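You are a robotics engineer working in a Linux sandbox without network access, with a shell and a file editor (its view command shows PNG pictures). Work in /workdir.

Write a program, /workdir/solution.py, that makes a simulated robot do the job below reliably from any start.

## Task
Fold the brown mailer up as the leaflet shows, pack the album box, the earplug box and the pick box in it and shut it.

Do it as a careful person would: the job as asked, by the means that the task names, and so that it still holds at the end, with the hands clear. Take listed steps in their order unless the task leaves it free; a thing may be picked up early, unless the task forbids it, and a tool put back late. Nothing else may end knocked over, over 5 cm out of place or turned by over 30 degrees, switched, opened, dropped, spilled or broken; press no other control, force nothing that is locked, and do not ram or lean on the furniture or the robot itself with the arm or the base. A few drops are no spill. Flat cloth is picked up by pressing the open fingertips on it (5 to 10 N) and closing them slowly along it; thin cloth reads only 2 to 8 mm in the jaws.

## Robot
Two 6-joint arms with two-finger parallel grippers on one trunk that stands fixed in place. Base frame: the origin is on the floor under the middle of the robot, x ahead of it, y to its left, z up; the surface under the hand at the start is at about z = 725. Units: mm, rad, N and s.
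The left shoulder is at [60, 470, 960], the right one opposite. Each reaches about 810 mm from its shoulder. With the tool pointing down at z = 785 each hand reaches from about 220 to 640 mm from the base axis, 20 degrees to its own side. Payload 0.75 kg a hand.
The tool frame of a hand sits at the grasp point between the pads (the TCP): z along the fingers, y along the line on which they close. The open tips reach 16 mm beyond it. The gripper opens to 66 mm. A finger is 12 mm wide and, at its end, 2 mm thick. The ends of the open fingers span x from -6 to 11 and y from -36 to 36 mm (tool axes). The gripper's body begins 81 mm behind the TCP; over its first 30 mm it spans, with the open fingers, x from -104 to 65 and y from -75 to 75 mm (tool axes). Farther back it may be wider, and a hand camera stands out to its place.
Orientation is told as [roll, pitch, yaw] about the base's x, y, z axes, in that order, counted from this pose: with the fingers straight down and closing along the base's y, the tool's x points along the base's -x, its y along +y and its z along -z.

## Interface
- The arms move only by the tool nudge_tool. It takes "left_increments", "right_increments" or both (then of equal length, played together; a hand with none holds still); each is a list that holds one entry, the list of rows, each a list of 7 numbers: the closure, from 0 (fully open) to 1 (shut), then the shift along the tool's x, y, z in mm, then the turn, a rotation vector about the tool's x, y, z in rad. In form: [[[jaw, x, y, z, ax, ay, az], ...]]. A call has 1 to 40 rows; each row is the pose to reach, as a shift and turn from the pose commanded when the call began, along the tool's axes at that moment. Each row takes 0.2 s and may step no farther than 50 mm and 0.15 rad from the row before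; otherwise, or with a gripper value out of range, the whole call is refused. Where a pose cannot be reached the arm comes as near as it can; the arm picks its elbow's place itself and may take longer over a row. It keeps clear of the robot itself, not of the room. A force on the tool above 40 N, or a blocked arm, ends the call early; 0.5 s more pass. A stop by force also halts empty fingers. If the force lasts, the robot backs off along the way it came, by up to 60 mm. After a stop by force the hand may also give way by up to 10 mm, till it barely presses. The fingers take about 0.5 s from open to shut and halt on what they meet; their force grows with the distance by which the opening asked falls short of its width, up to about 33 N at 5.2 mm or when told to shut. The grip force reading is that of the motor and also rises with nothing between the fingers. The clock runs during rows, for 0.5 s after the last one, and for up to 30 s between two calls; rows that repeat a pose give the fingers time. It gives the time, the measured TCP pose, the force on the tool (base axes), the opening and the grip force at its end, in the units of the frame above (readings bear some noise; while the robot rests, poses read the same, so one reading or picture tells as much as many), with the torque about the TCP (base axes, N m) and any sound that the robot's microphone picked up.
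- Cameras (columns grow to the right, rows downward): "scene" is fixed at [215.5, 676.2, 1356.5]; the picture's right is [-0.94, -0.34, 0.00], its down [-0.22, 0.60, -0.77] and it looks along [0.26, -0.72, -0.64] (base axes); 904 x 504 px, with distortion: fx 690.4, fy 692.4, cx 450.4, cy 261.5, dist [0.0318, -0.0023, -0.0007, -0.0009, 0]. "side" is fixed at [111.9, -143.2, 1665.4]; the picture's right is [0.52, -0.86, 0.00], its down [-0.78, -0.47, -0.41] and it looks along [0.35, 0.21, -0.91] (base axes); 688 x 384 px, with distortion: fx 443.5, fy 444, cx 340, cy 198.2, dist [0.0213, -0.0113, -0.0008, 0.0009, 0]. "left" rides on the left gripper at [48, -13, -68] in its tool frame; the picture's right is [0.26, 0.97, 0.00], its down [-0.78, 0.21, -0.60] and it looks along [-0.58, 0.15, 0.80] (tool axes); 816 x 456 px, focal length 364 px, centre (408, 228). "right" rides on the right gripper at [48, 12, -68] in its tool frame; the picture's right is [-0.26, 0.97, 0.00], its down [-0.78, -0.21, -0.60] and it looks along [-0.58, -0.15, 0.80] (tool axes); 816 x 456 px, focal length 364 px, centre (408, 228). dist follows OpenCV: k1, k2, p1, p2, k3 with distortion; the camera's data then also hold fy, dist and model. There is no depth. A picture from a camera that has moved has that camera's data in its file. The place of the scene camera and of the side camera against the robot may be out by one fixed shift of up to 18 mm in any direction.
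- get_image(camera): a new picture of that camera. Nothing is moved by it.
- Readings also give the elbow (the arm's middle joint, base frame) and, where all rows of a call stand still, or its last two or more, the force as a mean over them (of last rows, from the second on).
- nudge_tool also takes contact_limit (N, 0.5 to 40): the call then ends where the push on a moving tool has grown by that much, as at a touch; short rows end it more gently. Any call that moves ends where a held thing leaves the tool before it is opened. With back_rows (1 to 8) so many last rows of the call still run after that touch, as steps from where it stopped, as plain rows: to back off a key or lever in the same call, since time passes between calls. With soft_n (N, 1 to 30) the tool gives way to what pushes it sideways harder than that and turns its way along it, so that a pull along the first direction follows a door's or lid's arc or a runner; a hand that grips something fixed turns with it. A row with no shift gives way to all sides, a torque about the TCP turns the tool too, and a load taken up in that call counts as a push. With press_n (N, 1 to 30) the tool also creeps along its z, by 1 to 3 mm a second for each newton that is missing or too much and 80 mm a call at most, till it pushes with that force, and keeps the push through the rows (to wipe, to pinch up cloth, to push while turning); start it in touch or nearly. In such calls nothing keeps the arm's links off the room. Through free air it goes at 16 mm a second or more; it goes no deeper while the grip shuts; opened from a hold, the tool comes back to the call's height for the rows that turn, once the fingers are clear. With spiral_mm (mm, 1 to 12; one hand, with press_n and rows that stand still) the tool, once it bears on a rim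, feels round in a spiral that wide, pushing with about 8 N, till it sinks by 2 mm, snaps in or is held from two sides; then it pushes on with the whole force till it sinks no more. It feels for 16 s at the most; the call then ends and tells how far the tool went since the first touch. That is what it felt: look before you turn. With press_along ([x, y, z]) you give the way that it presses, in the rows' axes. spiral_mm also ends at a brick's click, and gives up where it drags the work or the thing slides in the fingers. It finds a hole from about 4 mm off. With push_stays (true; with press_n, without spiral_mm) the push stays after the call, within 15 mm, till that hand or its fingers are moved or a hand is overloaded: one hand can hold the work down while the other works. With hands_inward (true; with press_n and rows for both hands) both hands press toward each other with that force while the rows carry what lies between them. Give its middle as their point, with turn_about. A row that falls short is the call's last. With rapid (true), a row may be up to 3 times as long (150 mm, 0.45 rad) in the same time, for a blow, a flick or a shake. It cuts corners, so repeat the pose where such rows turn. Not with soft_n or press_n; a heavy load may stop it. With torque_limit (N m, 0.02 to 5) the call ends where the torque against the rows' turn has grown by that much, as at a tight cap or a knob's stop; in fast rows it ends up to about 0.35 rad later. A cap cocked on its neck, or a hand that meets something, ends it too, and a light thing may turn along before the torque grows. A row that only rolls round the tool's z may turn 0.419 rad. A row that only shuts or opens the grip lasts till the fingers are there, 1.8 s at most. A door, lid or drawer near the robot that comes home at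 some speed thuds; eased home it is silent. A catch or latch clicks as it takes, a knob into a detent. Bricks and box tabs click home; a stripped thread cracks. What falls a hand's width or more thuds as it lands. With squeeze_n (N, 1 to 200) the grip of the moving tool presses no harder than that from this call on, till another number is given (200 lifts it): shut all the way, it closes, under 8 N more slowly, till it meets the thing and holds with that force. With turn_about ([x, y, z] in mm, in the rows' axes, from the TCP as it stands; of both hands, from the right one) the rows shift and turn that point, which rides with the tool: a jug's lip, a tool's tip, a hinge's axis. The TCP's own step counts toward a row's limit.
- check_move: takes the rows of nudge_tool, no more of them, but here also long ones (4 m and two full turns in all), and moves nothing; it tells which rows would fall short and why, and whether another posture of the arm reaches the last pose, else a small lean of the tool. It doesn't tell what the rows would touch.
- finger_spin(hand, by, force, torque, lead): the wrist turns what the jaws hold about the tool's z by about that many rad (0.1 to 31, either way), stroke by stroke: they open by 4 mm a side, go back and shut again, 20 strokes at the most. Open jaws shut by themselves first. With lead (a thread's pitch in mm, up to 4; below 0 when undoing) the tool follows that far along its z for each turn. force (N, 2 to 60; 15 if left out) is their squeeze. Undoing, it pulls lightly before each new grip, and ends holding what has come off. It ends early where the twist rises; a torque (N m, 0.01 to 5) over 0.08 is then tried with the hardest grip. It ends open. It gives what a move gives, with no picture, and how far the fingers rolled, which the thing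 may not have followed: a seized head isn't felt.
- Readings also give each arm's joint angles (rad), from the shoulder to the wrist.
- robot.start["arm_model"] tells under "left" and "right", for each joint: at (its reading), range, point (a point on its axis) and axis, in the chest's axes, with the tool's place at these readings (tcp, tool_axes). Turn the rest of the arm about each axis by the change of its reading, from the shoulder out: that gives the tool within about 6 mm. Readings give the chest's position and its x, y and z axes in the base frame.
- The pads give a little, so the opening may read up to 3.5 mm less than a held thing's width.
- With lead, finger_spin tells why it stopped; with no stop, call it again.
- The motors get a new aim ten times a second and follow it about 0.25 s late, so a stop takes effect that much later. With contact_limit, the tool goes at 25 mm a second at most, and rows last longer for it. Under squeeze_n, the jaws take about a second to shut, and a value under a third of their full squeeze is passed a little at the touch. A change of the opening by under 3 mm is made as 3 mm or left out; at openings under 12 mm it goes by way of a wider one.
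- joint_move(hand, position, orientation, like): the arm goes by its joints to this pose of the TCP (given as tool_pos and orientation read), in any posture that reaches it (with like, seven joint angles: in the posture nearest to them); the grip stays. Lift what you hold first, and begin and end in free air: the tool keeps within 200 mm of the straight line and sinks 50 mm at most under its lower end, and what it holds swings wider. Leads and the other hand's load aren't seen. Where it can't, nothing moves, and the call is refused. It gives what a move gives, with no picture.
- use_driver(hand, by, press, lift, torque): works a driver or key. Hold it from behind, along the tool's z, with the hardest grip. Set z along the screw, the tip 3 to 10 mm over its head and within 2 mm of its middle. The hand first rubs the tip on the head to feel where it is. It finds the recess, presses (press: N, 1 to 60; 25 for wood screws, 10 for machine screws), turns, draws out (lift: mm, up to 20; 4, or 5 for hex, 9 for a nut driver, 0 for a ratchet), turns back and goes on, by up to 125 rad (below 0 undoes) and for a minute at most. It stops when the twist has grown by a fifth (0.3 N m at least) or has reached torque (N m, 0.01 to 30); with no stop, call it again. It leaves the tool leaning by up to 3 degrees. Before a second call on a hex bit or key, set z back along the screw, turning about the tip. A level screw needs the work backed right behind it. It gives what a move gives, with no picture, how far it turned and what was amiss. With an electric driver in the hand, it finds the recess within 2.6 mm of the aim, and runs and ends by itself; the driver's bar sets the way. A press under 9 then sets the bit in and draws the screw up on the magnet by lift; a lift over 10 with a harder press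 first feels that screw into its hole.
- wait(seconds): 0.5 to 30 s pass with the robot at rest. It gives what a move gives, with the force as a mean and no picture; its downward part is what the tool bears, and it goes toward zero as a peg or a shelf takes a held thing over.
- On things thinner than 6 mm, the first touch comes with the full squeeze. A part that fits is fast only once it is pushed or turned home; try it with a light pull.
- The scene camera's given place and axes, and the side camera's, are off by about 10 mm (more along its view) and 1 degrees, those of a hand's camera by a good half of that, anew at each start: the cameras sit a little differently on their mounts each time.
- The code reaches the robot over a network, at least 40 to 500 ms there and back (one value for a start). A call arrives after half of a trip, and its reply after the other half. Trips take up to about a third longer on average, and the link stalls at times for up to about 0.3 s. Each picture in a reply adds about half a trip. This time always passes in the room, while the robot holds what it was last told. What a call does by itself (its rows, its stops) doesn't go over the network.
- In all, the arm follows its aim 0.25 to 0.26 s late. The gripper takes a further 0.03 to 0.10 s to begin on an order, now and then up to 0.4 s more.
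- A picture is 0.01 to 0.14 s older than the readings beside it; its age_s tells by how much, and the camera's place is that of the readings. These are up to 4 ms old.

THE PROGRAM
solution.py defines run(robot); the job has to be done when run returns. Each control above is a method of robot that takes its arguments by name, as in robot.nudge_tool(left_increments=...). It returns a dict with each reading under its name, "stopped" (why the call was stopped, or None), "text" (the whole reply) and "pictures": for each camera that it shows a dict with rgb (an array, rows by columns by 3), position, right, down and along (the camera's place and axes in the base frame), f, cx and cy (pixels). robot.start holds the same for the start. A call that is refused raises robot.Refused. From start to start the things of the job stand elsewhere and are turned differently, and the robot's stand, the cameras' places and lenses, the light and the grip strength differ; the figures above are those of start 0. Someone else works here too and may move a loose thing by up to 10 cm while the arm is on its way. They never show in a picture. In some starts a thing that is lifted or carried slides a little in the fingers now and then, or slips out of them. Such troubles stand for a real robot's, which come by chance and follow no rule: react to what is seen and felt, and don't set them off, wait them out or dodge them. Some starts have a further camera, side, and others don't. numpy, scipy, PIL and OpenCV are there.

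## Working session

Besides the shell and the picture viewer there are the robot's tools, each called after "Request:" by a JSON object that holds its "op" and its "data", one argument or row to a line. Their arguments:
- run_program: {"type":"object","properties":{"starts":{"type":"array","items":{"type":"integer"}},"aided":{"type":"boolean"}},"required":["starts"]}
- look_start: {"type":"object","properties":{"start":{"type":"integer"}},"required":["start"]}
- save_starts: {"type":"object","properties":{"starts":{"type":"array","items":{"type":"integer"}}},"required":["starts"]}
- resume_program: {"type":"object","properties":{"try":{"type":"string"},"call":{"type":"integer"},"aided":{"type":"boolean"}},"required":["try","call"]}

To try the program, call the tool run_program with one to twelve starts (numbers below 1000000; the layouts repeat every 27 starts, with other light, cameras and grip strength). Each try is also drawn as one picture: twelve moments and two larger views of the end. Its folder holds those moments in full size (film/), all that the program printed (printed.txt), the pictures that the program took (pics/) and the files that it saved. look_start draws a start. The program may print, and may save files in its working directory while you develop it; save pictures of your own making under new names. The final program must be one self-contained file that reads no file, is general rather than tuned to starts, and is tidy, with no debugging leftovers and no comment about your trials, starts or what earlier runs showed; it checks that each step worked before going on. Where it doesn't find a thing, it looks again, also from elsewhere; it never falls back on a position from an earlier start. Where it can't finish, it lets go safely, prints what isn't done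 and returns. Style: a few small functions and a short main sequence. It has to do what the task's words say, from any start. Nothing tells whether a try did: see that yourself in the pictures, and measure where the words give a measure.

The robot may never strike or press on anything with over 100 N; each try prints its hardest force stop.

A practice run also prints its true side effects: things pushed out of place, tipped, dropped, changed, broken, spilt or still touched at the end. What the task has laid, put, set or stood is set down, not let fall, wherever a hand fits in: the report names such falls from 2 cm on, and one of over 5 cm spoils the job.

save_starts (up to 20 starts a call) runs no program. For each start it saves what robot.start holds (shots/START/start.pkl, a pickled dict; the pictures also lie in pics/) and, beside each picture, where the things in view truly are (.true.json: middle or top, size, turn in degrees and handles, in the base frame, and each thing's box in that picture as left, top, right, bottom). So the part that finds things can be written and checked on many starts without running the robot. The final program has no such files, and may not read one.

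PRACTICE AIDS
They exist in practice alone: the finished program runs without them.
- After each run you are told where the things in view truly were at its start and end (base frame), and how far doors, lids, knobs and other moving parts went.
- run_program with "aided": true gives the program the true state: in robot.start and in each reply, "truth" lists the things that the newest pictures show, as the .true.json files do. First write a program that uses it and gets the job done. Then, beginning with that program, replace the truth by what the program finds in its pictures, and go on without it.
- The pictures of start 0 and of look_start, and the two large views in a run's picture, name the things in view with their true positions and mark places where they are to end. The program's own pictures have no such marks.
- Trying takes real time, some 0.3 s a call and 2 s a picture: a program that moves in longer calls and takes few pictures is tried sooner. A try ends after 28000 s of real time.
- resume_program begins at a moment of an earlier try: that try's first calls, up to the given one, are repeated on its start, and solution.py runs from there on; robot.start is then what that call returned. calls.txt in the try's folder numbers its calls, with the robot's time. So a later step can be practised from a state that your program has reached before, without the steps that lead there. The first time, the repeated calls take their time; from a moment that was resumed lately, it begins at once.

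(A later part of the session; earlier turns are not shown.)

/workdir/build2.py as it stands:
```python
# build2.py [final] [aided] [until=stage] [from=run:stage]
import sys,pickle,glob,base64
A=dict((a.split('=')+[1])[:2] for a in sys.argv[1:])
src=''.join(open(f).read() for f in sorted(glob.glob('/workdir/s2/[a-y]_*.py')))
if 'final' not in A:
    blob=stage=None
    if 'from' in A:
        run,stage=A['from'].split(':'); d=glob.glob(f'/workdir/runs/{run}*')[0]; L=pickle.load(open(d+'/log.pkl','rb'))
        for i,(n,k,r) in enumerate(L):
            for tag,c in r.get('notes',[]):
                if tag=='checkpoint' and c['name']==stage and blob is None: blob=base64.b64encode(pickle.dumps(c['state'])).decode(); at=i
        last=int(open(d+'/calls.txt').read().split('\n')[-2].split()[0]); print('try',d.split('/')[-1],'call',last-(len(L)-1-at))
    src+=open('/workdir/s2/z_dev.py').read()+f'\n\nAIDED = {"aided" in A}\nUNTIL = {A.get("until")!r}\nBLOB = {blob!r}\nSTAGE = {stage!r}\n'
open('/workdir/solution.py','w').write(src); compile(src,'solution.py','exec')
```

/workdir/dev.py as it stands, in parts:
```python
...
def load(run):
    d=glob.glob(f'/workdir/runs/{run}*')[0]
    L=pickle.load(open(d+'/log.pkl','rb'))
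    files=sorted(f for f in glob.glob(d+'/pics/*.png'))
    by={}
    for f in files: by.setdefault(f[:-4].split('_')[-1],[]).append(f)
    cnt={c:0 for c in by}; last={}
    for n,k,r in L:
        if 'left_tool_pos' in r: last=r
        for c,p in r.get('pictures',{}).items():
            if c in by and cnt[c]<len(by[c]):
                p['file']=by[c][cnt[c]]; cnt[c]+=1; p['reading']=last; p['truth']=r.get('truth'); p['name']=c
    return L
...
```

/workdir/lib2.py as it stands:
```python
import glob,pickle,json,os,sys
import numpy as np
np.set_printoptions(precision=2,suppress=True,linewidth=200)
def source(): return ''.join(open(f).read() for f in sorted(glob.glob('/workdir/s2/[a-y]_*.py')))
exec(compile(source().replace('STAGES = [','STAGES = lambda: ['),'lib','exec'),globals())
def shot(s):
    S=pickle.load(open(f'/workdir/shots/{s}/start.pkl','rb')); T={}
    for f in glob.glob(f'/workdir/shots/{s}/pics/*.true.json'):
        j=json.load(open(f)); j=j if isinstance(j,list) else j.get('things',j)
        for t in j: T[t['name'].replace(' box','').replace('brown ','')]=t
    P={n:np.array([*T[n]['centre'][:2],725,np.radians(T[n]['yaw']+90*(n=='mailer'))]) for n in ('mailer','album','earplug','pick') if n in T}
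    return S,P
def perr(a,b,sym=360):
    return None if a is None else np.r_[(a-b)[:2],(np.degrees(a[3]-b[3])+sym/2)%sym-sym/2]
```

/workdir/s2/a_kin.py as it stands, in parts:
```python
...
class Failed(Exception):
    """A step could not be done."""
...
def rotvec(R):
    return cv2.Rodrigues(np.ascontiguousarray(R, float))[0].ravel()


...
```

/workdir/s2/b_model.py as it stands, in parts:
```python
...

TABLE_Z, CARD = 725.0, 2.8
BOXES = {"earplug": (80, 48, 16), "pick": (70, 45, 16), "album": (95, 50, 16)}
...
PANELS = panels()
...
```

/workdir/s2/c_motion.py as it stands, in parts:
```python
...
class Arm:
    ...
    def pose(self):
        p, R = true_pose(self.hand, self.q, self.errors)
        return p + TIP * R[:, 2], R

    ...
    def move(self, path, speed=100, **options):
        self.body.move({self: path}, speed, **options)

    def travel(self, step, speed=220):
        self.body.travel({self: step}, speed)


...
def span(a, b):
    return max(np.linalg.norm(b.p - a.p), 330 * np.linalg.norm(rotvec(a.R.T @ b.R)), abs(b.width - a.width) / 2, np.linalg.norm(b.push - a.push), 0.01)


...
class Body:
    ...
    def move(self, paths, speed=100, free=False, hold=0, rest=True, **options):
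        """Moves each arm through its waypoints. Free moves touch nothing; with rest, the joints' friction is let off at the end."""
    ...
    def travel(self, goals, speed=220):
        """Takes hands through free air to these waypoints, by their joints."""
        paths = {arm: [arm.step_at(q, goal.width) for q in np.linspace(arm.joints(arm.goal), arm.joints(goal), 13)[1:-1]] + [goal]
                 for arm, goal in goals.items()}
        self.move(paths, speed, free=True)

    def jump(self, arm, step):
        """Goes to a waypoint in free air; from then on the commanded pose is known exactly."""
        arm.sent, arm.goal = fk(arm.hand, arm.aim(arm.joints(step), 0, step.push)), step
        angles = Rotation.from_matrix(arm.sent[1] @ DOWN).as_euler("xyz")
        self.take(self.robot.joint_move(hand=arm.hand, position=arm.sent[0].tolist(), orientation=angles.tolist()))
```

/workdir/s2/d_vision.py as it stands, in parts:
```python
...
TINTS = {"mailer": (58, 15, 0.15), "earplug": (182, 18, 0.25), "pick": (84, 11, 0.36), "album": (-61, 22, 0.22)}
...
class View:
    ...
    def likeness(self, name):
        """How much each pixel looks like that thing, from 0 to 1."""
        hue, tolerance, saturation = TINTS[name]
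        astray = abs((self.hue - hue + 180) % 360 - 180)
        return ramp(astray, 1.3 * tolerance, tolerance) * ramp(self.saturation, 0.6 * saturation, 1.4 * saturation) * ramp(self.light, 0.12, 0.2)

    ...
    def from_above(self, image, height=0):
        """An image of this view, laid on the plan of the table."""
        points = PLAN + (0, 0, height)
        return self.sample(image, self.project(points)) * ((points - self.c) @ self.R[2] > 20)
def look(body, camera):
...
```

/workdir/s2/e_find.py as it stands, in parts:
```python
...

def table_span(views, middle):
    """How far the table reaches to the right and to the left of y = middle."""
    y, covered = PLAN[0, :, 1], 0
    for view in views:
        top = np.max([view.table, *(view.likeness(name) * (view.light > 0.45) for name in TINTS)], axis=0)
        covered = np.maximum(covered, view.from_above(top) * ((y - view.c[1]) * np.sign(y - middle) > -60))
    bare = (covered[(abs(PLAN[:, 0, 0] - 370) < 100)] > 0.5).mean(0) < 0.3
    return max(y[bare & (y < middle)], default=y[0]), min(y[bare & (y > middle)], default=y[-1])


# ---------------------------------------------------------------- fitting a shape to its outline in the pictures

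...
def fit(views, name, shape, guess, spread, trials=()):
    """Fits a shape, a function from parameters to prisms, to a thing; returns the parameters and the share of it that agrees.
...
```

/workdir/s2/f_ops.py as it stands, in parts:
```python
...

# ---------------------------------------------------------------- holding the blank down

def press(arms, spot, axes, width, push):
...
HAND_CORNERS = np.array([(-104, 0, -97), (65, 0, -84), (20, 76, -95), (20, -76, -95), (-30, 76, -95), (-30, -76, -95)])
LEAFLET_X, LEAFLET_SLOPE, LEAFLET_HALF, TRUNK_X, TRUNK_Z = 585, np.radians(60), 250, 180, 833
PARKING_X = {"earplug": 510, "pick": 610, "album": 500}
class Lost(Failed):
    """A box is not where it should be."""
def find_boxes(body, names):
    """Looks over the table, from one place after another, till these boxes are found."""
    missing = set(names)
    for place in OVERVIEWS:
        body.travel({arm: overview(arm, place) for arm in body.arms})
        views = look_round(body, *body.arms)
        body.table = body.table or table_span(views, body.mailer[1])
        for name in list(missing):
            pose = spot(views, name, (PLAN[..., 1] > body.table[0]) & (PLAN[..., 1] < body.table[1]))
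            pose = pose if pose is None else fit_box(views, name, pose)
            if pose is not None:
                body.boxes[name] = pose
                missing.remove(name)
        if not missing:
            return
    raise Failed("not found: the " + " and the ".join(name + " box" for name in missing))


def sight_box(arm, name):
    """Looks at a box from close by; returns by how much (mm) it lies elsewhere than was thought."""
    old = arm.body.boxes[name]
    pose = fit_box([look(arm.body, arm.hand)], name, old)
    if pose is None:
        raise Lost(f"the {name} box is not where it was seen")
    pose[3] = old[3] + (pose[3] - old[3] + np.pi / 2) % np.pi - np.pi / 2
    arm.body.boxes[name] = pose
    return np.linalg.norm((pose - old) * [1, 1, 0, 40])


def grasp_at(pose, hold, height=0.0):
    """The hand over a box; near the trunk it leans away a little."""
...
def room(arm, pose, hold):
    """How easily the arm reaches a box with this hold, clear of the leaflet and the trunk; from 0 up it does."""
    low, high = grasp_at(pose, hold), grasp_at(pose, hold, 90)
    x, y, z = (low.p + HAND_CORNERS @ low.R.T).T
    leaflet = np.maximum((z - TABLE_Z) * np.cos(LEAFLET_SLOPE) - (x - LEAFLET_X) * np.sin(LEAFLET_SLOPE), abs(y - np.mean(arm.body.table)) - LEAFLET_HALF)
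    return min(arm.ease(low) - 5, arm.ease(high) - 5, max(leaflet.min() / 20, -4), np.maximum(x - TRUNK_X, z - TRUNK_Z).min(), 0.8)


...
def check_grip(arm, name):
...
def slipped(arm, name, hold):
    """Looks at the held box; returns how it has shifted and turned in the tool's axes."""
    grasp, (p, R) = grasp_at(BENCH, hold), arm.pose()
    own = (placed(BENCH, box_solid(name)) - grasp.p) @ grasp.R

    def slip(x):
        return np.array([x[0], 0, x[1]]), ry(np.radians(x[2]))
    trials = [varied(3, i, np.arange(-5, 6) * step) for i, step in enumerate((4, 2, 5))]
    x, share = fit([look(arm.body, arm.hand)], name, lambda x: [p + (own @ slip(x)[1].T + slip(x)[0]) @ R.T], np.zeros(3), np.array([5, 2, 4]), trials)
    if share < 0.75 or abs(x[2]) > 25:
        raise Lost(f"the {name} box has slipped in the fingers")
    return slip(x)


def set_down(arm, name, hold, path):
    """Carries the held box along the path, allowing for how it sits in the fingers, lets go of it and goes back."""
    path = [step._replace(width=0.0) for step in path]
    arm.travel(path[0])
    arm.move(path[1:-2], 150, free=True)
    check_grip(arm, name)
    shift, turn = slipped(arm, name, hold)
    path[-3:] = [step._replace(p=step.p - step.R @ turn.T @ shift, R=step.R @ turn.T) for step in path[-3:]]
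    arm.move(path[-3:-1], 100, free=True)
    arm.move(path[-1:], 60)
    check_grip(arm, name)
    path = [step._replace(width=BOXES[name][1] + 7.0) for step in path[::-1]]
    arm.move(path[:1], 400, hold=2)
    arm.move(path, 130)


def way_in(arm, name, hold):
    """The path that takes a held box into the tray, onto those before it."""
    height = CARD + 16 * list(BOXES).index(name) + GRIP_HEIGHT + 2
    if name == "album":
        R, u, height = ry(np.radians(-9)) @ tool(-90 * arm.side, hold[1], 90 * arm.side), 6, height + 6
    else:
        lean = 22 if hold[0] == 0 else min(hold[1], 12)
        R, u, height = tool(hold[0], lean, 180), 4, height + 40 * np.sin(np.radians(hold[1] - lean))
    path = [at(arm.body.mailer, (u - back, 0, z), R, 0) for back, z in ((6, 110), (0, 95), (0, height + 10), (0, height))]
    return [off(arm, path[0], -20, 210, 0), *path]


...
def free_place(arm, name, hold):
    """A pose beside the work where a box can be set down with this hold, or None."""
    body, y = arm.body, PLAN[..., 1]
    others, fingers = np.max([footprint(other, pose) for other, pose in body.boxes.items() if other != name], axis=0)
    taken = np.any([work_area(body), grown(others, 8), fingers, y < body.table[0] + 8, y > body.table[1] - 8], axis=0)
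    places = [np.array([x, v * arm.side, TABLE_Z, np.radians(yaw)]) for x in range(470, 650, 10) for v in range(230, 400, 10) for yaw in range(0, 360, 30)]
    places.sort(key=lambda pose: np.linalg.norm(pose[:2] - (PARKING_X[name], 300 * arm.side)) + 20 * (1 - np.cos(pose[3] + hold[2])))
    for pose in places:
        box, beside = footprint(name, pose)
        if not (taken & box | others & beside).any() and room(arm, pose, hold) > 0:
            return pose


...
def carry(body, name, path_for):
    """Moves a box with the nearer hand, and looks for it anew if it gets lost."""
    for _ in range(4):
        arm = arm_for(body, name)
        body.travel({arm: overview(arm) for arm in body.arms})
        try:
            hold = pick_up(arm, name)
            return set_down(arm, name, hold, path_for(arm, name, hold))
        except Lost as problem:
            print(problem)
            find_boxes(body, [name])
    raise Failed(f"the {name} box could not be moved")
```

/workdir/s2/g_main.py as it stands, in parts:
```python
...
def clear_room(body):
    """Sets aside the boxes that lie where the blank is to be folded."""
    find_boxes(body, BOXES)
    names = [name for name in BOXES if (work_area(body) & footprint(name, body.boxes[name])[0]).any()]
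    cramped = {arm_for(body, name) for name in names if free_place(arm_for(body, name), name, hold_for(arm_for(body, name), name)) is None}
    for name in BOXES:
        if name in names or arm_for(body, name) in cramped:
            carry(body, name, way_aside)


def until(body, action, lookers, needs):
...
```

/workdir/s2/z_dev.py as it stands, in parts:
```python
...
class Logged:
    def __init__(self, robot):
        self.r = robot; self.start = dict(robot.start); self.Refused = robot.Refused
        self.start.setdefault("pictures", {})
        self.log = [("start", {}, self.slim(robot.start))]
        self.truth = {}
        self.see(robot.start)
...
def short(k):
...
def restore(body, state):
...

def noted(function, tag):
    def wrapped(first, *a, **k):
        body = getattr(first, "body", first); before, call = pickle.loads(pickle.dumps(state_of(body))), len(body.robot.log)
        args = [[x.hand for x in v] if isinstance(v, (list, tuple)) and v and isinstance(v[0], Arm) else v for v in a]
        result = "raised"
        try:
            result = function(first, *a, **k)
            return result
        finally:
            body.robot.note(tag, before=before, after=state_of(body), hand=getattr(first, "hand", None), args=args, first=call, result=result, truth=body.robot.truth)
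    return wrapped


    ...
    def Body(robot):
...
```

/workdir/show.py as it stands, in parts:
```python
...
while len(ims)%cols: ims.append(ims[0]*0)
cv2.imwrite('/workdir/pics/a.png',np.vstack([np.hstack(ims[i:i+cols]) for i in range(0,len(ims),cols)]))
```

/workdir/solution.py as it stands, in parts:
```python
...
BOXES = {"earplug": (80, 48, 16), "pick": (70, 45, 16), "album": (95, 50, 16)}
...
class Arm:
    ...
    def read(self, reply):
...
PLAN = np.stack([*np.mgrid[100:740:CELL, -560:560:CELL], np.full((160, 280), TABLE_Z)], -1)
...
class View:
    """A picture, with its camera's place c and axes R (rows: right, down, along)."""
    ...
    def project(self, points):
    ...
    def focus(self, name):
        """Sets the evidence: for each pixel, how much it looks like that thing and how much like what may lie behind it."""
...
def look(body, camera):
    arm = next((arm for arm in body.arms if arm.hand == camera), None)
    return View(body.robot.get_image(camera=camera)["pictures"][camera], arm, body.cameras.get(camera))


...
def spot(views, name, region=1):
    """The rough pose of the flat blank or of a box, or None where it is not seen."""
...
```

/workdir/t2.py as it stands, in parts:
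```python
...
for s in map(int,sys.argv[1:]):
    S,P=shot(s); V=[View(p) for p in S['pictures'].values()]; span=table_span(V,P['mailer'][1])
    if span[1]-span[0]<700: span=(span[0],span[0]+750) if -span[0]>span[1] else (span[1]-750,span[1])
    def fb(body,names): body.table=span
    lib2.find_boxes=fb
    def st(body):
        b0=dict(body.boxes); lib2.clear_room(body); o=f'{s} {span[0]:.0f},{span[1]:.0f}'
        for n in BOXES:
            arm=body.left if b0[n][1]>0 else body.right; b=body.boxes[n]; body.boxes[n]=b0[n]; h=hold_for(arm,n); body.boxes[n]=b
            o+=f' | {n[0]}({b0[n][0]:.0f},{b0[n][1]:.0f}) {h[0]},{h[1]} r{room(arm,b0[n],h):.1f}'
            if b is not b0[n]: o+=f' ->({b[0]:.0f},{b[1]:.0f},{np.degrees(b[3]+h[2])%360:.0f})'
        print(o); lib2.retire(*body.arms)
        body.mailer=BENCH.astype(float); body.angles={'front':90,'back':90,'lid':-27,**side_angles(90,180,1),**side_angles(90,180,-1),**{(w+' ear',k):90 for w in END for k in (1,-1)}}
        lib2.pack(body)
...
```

```bash
cd /workdir; ls -ld --time-style=full-iso runs/044*/log.pkl runs/044*/solution.py; ls runs/044_start9/pics | head -50 | tr '\n' ' '; cat > rl.py <<'EOF'
# loads a dev run: log with picture files, views with the state at that time
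import lib2
from lib2 import *
_z=open('/workdir/s2/z_dev.py').read(); exec(_z[:_z.index('def noted(')],globals())
def load(run):
    d=glob.glob(f'/workdir/runs/{run}*')[0]; L=pickle.load(open(d+'/log.pkl','rb')); by={}
    for f in sorted(glob.glob(d+'/pics/*.png')): by.setdefault(f[:-4].split('_')[-1],[]).append(f)
    last={}
    for n,k,r in L:
        if 'left_tool_pos' in r: last=r
        r['reading']=last
    for n,k,r in L[::-1]:
        for c,p in r.get('pictures',{}).items():
            if by.get(c): p['file']=by[c].pop()
    return L
def notes(L,tag): return [(i,c) for i,(n,k,r) in enumerate(L) for t,c in r.get('notes',[]) if t==tag]
class Stub:
    def __init__(s,L): s.start=dict(L[0][2])
def body_at(L,state):
    b=Body(Stub(L)); restore(b,pickle.loads(pickle.dumps(state))); return b
def views_of(L,b,first,last):
    V={}
    for n,k,r in L[first:last+1]:
        if n=='get_image':
            c=k['camera']; p=dict(r['pictures'][c]); p['rgb']=cv2.imread(p['file'])[:,:,::-1].copy()
            arm={'left':b.left,'right':b.right}.get(c)
            if arm: arm.read(r['reading'])
            v=View(p,arm,b.cameras.get(c)); v.rgb=p['rgb']; v.name=c; V.setdefault(c,v)
    return V
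def draw(v,solids,colour=(0,0,255),im=None):
    im=v.rgb[:,:,::-1].copy() if im is None else im
    for s in solids:
        P=np.int32(v.project(s)*8); n=len(P)//2
        cv2.polylines(im,[P[:n],P[n:]] if n<5 and np.linalg.norm(s[0]-s[n])>5 else [P[:n]],True,colour,1,cv2.LINE_AA,3)
    return im
def evid(v): return np.uint8(np.dstack([v.evidence[...,1]*255,v.evidence[...,0]*200,v.evidence[...,0]*255]))
def grid(ims,cols,name,w=600):
    ims=[cv2.resize(i,(w,w*456//816),interpolation=cv2.INTER_AREA) for i in ims]; ims+=[ims[0]*0]*(-len(ims)%cols)
    cv2.imwrite('/workdir/pics/'+name+'.png',np.vstack([np.hstack(ims[i:i+cols]) for i in range(0,len(ims),cols)]))
def tpose(t,name):
    m=t[name]; return np.array([*m['centre'][:2],725,np.radians((m['yaw']+90*(name=='mailer')+180)%360-180)])
EOF
cat > t4.py <<'EOF'
from rl import *
L=load('044_start9'); i,c=notes(L,'find')[0]; b=body_at(L,c['before']); V=views_of(L,b,c['first'],i); print(c['after']['table'], b.offset)
ims=[]
for v in V.values(): v.focus('album'); ims+=[v.rgb[:,:,::-1],evid(v)]
grid(ims,2,'m')
for n in BOXES:
    p=spot(list(V.values()),n,(PLAN[...,1]>c['after']['table'][0])&(PLAN[...,1]<c['after']['table'][1])); print(n,p,tpose(c['truth'],n))
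EOF
python3 t4.py
```

```text
-rw-r--r-- 1 agent agent 547094 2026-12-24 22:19:18.813362727 +0000 runs/044_start14/log.pkl
-rw-r--r-- 1 agent agent  74507 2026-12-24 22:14:50.823413781 +0000 runs/044_start14/solution.py
-rw-r--r-- 1 agent agent 503305 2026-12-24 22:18:52.589363904 +0000 runs/044_start2/log.pkl
-rw-r--r-- 1 agent agent  74507 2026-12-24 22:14:48.661708921 +0000 runs/044_start2/solution.py
-rw-r--r-- 1 agent agent 248057 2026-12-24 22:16:58.141369044 +0000 runs/044_start9/log.pkl
-rw-r--r-- 1 agent agent  74507 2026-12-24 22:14:51.209115718 +0000 runs/044_start9/solution.py
000_left.json 000_left.png 000_right.json 000_right.png 000_scene.json 000_scene.png 000_side.json 000_side.png 003_scene.json 003_scene.png 004_side.json 004_side.png 005_left.json 005_left.png 006_right.json 006_right.png 009_left.json 009_left.png 011_left.json 011_left.png 014_left.json 014_left.png 016_left.json 016_left.png 019_left.json 019_left.png 021_left.json 021_left.png 025_right.json 025_right.png 028_right.json 028_right.png 031_right.json 031_right.png 033_right.json 033_right.png 036_right.json 036_right.png 038_right.json 038_right.png 041_scene.json 041_scene.png 042_side.json 042_side.png 044_scene.json 044_scene.png 045_side.json 045_side.png 046_left.json 046_left.png (np.float64(-472.0), np.float64(36.0)) [ 0.9   1.58 -0.   -0.  ]
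earplug [ 436.  -356.   725.    -0.7] [ 436.   -361.    725.     -0.63]
pick None [514.   124.   725.    -0.65]
album None [241.   156.   725.     1.97]
```

View /workdir/pics/m.png

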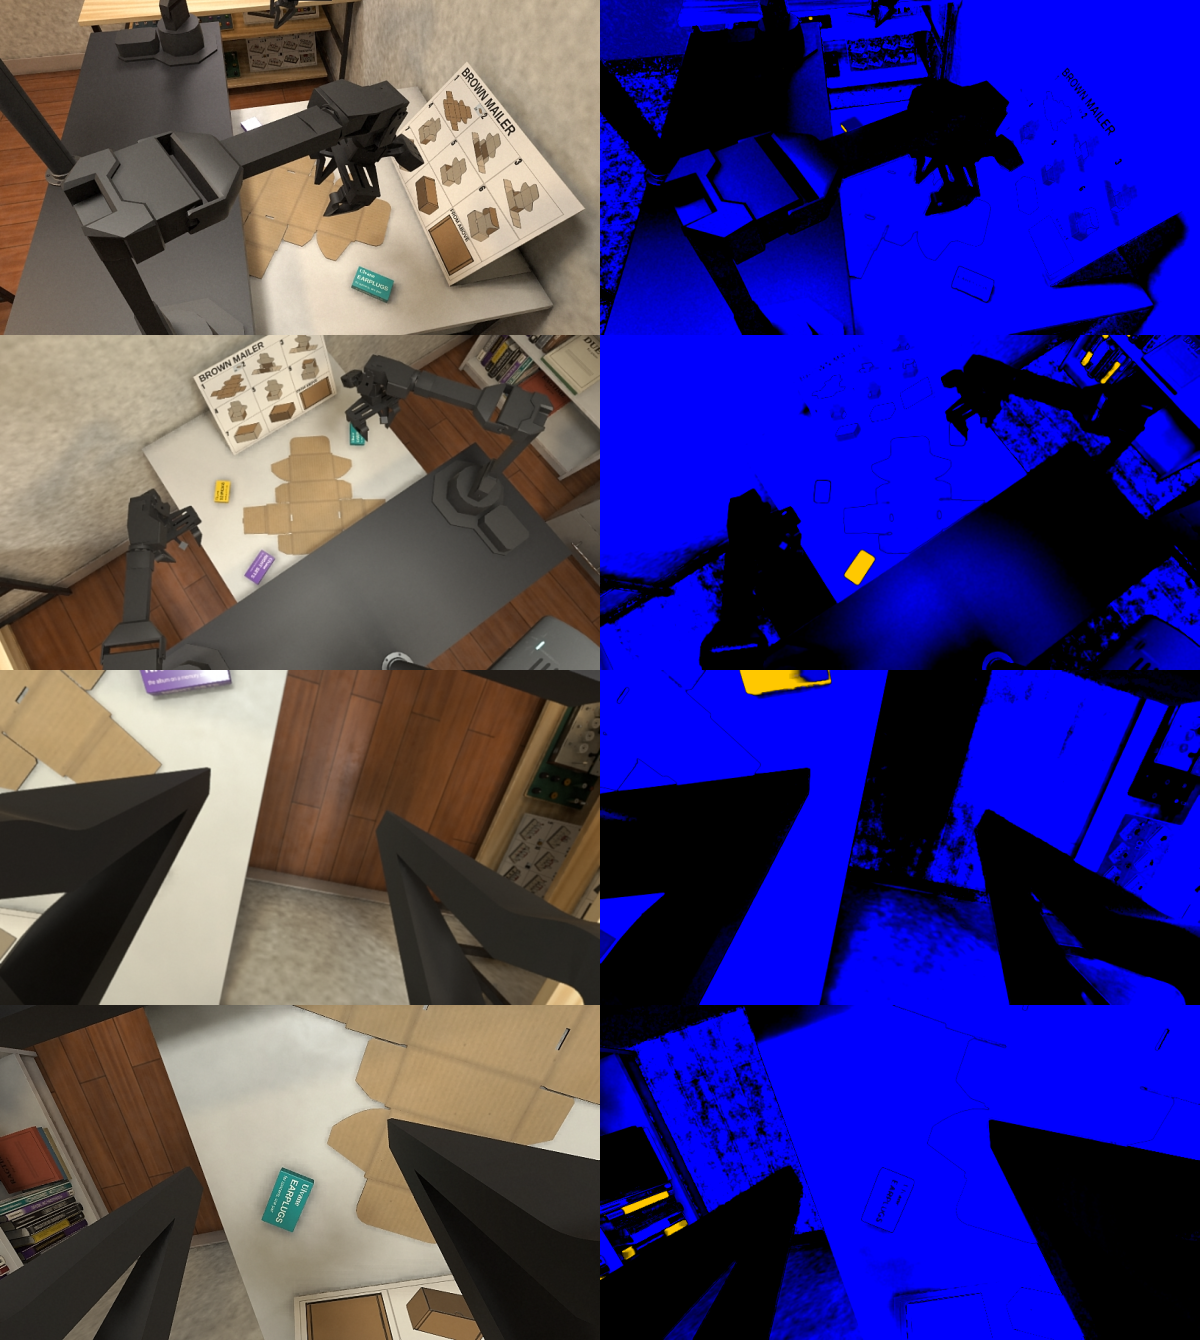

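```bash
cd /workdir; cat > an3.py <<'EOF'
# an3.py run : vision errors against truth
from rl import *
def show(run,tags=('find','sight','slipped','inspect')):
    L=load(run); print('==',run)
    for i,(n,k,r) in enumerate(L):
        for tag,c in r.get('notes',[]):
            if tag not in tags: continue
            a,t=c['after'],c['truth']; off=a.get('offset',np.zeros(4))*[1,1,0,0]
            if tag=='find': print(i,'find',np.round(a['table']),{n:perr(p-off,tpose(t,n),180).round(1).tolist() for n,p in a['boxes'].items() if n in t})
            if tag=='sight': n=c['args'][0]; print(i,'sight',n,c['result'] if isinstance(c['result'],str) else round(c['result'],1),perr(a['boxes'][n]-off,tpose(t,n),180))
            if tag=='slipped':
                n=c['args'][0]; R=c['result']; print(i,'slipped',n,R if isinstance(R,str) else (R[0].round(1).tolist(),np.degrees(rotvec(R[1]))[1].round(1)),'true',t[n]['centre'],t[n]['tilt'],'w',r['reading'][c['hand']+'_gripper_width'])
            if tag=='inspect':
                o=f"{i} {L[c['first']-1][2].get('where','').split('/')[1:2]} {''.join(h[0] for h in c['args'][0])} {'RAISED ' if c['result']=='raised' else ''}"
                if 'mailer' in t: o+=f"M{t['mailer']['centre'][0]:.0f},{t['mailer']['centre'][1]:.0f},{t['mailer']['yaw']+90:.0f} e{perr(a['mailer']-a.get('offset',0),tpose(t,'mailer')).round(1).tolist()} "
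                for key in PANELS:
                    tr=t.get(key,{}); tr=tr.get('now') if tr.get('call',-1)>=c['first'] else None; e=a['angles'].get(key)
                    if key not in a['fast'] and (e is not None or tr and abs(tr)>4): o+=f"{short(key)}={'?' if tr is None else round(tr)}/{'-' if e is None else round(e)} "
                print(o)
if __name__=='__main__':
    for run in sys.argv[1:]: show(run)
EOF
python3 an3.py 044_start2 044_start14; python3 - <<'EOF'
from rl import *
L=load('044_start2')
for i in range(70,79):
    n,k,r=L[i]; print(i,r['where'][19:],r.get('time'),r.get('left_gripper_width'),r.get('left_finger_force'),r.get('left_tool_pos'),r.get('heard'))
print(L[78][2]['text'][:400])
EOF
```

```text
== 044_start2
39 find [-364.  376.] {'earplug': [3.5, 1.7, -0.1], 'pick': [-1.6, -0.9, 0.7], 'album': [-1.9, -1.8, 0.6]}
42 sight earplug 0.9 [ 2.72  2.05 -0.03]
44 sight earplug 1.1 [ 3.78  2.18 -0.15]
50 slipped earplug ([1.1, 0.0, 0.1], np.float64(-1.0)) true [506.0, -309.0, 759.0] 1 w 46.6
57 sight pick 1.1 [-2.63 -0.66  0.83]
59 sight pick 0.2 [-2.51 -0.51  0.71]
65 slipped pick ([-0.8, 0.0, -0.2], np.float64(0.3)) true [613.0, 295.0, 762.0] 0 w 43.8
72 sight album 2.1 [-3.18 -0.18  0.38]
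74 sight album 0.3 [-3.18  0.09  0.42]
== 044_start14
39 find [-376.  372.] {'earplug': [2.3, 0.5, 0.3], 'pick': [-0.8, 1.2, 0.6], 'album': [-0.2, 0.3, -0.4]}
42 sight earplug 2.5 [0.21 1.84 0.06]
44 sight earplug 0.9 [ 0.73  2.62 -0.11]
50 slipped earplug ([0.6, 0.0, -1.7], np.float64(-0.5)) true [506.0, -300.0, 761.0] 0 w 46.7
57 sight pick 1.5 [-1.32 -0.21  0.34]
59 sight pick 0.3 [-1.07 -0.18  0.65]
65 slipped pick ([0.0, 0.0, -0.1], np.float64(0.6)) true [609.0, 300.0, 760.0] 0 w 43.7
72 sight album 0.8 [ 0.07 -0.43 -0.2 ]
74 sight album 0.4 [ 0.24 -0.11 -0.11]
80 slipped album ([1.7, 0.0, -0.4], np.float64(-0.4)) true [499.0, 301.0, 760.0] 1 w 48.6
70 carry/travel 141.9 66.0 0.0 [336.3, 281.6, 1007.2] None
71 carry/pick_up/travel/travel 144.7 66.0 0.0 [257.9, 299.1, 837.2] None
72 carry/pick_up/wrapped/sight_box/look None None None None None
73 carry/pick_up 147.2 66.0 0.0 [255.2, 301.4, 776.4] None
74 carry/pick_up/wrapped/sight_box/look None None None None None
75 carry/pick_up 149.6 66.0 0.0 [256.4, 301.3, 746.2] None
76 carry/pick_up 152.8 49.1 12.8 [258.0, 300.2, 746.7] None
77 carry/pick_up 154.8 49.1 12.7 [256.9, 299.5, 792.7] None
78 carry/set_down/travel/travel 157.6 13.4 0.0 [504.3, 292.9, 792.3] None
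time: 157.6
left_tool_pos: [504.3, 292.9, 792.3]
left_orientation: [-0.046, -0.002, 0.035]
left_contact_force: [1.8, -1.0, 0.8]
left_ft_torque: [-0.03, -0.01, 0.0]
left_gripper_width: 13.4
left_finger_force: 0.0
left_joint angles: [0.363, 0.648, 0.0, 1.532, 0.051, 0.944, 0.368]
left_elbow: [273.0, 388.9, 1164.0]
right_tool_pos: [334.3, -302.3, 1000.4]
right_orientation: [-0.072, 0.34, -0.047]
righ
```

```bash
cd /workdir; python3 - <<'EOF'
p='/workdir/s2/e_find.py'; s=open(p).read()
i=s.index("def table_span("); j=s.index("# ---------------------------------------------------------------- fitting")
s=s[:i]+'''def table_middle(views):
    """The y of the table's middle; each edge is judged only from above the table, where nothing under it shows."""
    y, covered = PLAN[0, :, 1], 0
    for view in views:
        top = np.max([view.table, *(view.likeness(name) * (view.light > 0.45) for name in TINTS)], axis=0)
        covered = np.maximum(covered, view.from_above(top) * ((y - view.c[1]) * np.sign(y) > -80))
    share = (covered[(abs(PLAN[:, 0, 0] - 370) < 100)] > 0.5).mean(0)
    return max(y[abs(y) < 200], key=lambda middle: share @ np.interp(abs(y - middle) - TABLE_HALF, (-2, 2, 40, 42), (1, -1, -1, 0)))


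'''+s[j:]
open(p,'w').write(s)
p='/workdir/s2/b_model.py'; s=open(p).read()
s=s.replace("TABLE_Z, CARD = 725.0, 2.8","TABLE_Z, TABLE_HALF, CARD = 725.0, 375, 2.8")
open(p,'w').write(s)
p='/workdir/s2/f_ops.py'; s=open(p).read()
s=s.replace("body.table = body.table or table_span(views, body.mailer[1])","body.table = table_middle(views) if body.table is None else body.table")
s=s.replace("(PLAN[..., 1] > body.table[0]) & (PLAN[..., 1] < body.table[1])","abs(PLAN[..., 1] - body.table) < TABLE_HALF")
s=s.replace("abs(y - np.mean(arm.body.table))","abs(y - arm.body.table)").replace("585, np.radians(60), 250, 180, 833","585, np.radians(60), 310, 180, 833")
s=s.replace('''    body, y = arm.body, PLAN[..., 1]
''','''    body, aside = arm.body, abs(PLAN[..., 1] - arm.body.table)
''').replace("y < body.table[0] + 8, y > body.table[1] - 8]","aside > TABLE_HALF - 8, (aside < LEAFLET_HALF) & (PLAN[..., 0] > LEAFLET_X)]")
s=s.replace('''# ---------------------------------------------------------------- holding the blank down
''','''def back_off(arm):
    """Lets go, draws the hand back and up, and settles where it is commanded to be."""
    opened = arm.goal._replace(width=min(arm.width + 14, 66.0), push=np.zeros(3))
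    drawn = opened._replace(p=opened.p - 55 * opened.R[:, 2] * (opened.p[2] < TABLE_Z + 160))
    raised = drawn._replace(p=np.maximum(drawn.p, (0, -np.inf, TABLE_Z + 140)) + (0, 40 * arm.side, 0))
    arm.move([opened], 200, hold=2)
    arm.move([drawn, raised], 100)
    arm.body.jump(arm, raised)


# ---------------------------------------------------------------- holding the blank down
''')
s=s.replace('''    x, share = fit([look(arm.body, arm.hand)], name, lambda x: [p + (own @ slip(x)[1].T + slip(x)[0]) @ R.T], np.zeros(3), np.array([5, 2, 4]), trials)
    if share < 0.75 or abs(x[2]) > 25:
        raise Lost(f"the {name} box has slipped in the fingers")
    return slip(x)
''','''    x, share = fit([look(arm.body, arm.hand)], name, lambda x: [p + (own @ slip(x)[1].T + slip(x)[0]) @ R.T], np.zeros(3), np.array([5, 2, 4]), trials)
    return slip(x) if share > 0.75 and abs(x[0]) < 14 and abs(x[2]) < 9 else None
''').replace('''returns how it has shifted and turned in the tool's axes."""''','''returns how it has shifted and turned in the tool's axes, or None if it sits badly."""''')
i=s.index("def set_down("); j=s.index("def way_in(")
s=s[:i]+'''def lower(arm, name, path):
    """Takes the held box down the end of a path, lets go of it and goes back along the whole path."""
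    arm.move([step._replace(width=0.0) for step in path[-3:-1]], 100, free=True)
    arm.move([path[-1]._replace(width=0.0)], 60)
    check_grip(arm, name)
    path = [step._replace(width=BOXES[name][1] + 7.0) for step in path[::-1]]
    arm.move(path[:1], 400, hold=2)
    arm.move(path, 130)


def way_down(pose, hold):
    return [grasp_at(pose, hold, z)._replace(width=0.0) for z in (45, 28, 10, 1)]


def set_down(arm, name, hold, path):
    """Carries the held box along the path, allowing for how it sits in the fingers; one that sits badly goes back."""
    arm.travel(path[0])
    arm.move(path[1:-2], 150, free=True)
    check_grip(arm, name)
    slip = slipped(arm, name, hold)
    if slip is None:
        back = way_down(arm.body.boxes[name], hold)
        arm.move(path[-3::-1], 150)
        arm.travel(back[0])
        lower(arm, name, back)
        raise Lost(f"the {name} box slid in the fingers")
    shift, turn = slip
    lower(arm, name, path[:-3] + [step._replace(p=step.p - step.R @ turn.T @ shift, R=step.R @ turn.T) for step in path[-3:]])


'''+s[j:]
s=s.replace('''    arm.body.boxes[name] = pose
    return [grasp_at(pose, hold, z) for z in (45, 28, 10, 1)]
''','''    return way_down(pose, hold)
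''')
s=s.replace('''        except Lost as problem:
            print(problem)
            find_boxes(body, [name])''','''        except (Lost, Stopped) as problem:
            print("Trying again:", problem)
            back_off(arm)
            find_boxes(body, [name])''')
open(p,'w').write(s)
p='/workdir/s2/g_main.py'; s=open(p).read()
s=s.replace('''            carry(body, name, way_aside)
''','''            carry(body, name, way_aside)
            find_boxes(body, [name])
''')
open(p,'w').write(s)
EOF
cat > t4.py <<'EOF'
from rl import *
for run in ('044_start9','044_start2','044_start14'):
    L=load(run); i,c=notes(L,'find')[0]; b=body_at(L,c['before']); V=views_of(L,b,c['first'],i)
    print(table_middle(list(V.values())),table_middle([V['left'],V['right']]),table_middle([V['left'],V['right'],V['scene']]))
EOF
python3 t4.py
python3 - <<'EOF'
s=open('/workdir/t2.py').read()
s=s.replace("span=table_span(V,P['mailer'][1])","span=table_middle(V)").replace("    if span[1]-span[0]<700: span=(span[0],span[0]+750) if -span[0]>span[1] else (span[1]-750,span[1])\n","").replace("{span[0]:.0f},{span[1]:.0f}","{span:.0f}")
s=s.replace("    lib2.find_boxes=fb","""    lib2.find_boxes=fb
    def aside(arm,name,hold,f=free_place):
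        p=f(arm,name,hold)
        if p is None: raise Failed('no place '+name)
        arm.body.boxes[name]=p; return way_down(p,hold)
    lib2.way_aside=aside""")
open('/workdir/t2.py','w').write(s)
EOF
(python3 t2.py 1 3 5 9 12 0 2 4| cut -c1-170 > /tmp/a &  python3 t2.py 13 16 18 24 7 21 14 17| cut -c1-170 > /tmp/b; wait; cat /tmp/a /tmp/b)
```

```text
-100.0 -100.0 -100.0
8.0 8.0 8.0
-4.0 -4.0 -4.0
1 -64 | e(521,-287) 180,10 r0.8 | p(403,146) 180,10 r0.8 ->(610,270,0) | a(514,132) 0,0 r0.8 ->(500,270,0)
3 -72 | e(404,-344) 180,10 r0.8 ->(510,-300,30) | p(592,175) 180,17 r0.8 ->(570,270,0) | a(671,254) 0,20 r-0.3
5 -108.0 no place album
9 -144.0 no place pick
12 -96 | e(487,-287) 180,10 r0.8 | p(494,123) 180,10 r0.8 ->(610,240,0) | a(374,161) 0,0 r0.8 ->(500,240,0)
0 28 | e(467,-282) 180,10 r0.8 ->(510,-300,0) | p(587,217) 180,17 r0.8 ->(560,300,270) | a(481,295) 0,0 r0.8 ->(480,300,300)
2 -16 | e(442,-245) 180,10 r0.8 ->(510,-300,0) | p(465,276) 180,10 r0.8 ->(610,320,0) | a(250,302) 0,0 r0.8 ->(500,300,0)
     !! left platform pick_up#30:6 pick_up#31:6
4 12 | e(451,-234) 180,10 r0.8 ->(510,-300,0) | p(528,191) 180,10 r0.8 ->(610,350,0) | a(482,296) 0,0 r0.8 ->(500,300,330)
13 40 | e(464,-128) 180,10 r0.8 ->(530,-300,0) | p(613,303) 180,25 r-0.1 | a(508,368) 0,0 r0.8
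16 56 | e(473,-208) 180,10 r0.8 ->(540,-280,0) | p(498,308) 180,10 r0.8 ->(550,300,0) | a(327,356) 0,0 r0.8 ->(480,360,0)
18 100 | e(456,-138) 180,10 r0.8 ->(510,-240,0) | p(451,414) 180,10 r0.8 | a(513,287) 0,0 r0.8
24 92 | e(398,-88) 180,10 r0.8 ->(510,-250,0) | p(457,394) 180,10 r0.8 | a(344,426) 0,0 r0.8 ->(520,310,0)
7 52 | e(361,-208) 180,10 r0.8 ->(510,-290,0) | p(536,358) 180,10 r0.8 | a(383,299) 0,0 r0.8 ->(500,280,330)
21 0 | e(574,-264) 180,25 r0.6 | p(545,206) 180,10 r0.8 ->(610,340,0) | a(275,307) 0,0 r0.8 ->(500,300,330)
14 -36 | e(417,-294) 180,10 r0.8 ->(510,-300,30) | p(431,268) 180,10 r0.8 ->(610,300,0) | a(294,266) 0,0 r0.8 ->(520,270,300)
17 16 | e(322,-308) 180,10 r0.8 ->(510,-300,30) | p(516,249) 180,10 r0.8 ->(610,350,0) | a(549,107) 0,20 r0.8 ->(500,300,330)
```

```bash
cd /workdir; python3 - <<'EOF'
p='/workdir/s2/f_ops.py'; s=open(p).read()
s=s.replace("aside > TABLE_HALF - 8","aside > TABLE_HALF").replace("(x - LEAFLET_X) * np.sin","(x - max(LEAFLET_X, pose[0] + 40)) * np.sin")
open(p,'w').write(s)
EOF
python3 t2.py 5 21 | cut -c1-170; python3 build2.py aided
```

```text
5 -108 | e(520,-291) 180,10 r0.8 | p(547,210) 180,10 r0.8 ->(610,240,0) | a(438,131) 0,0 r0.8 ->(500,240,0)
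21 0 | e(574,-264) 180,10 r0.8 | p(545,206) 180,10 r0.8 ->(610,340,0) | a(275,307) 0,0 r0.8 ->(500,300,330)
```

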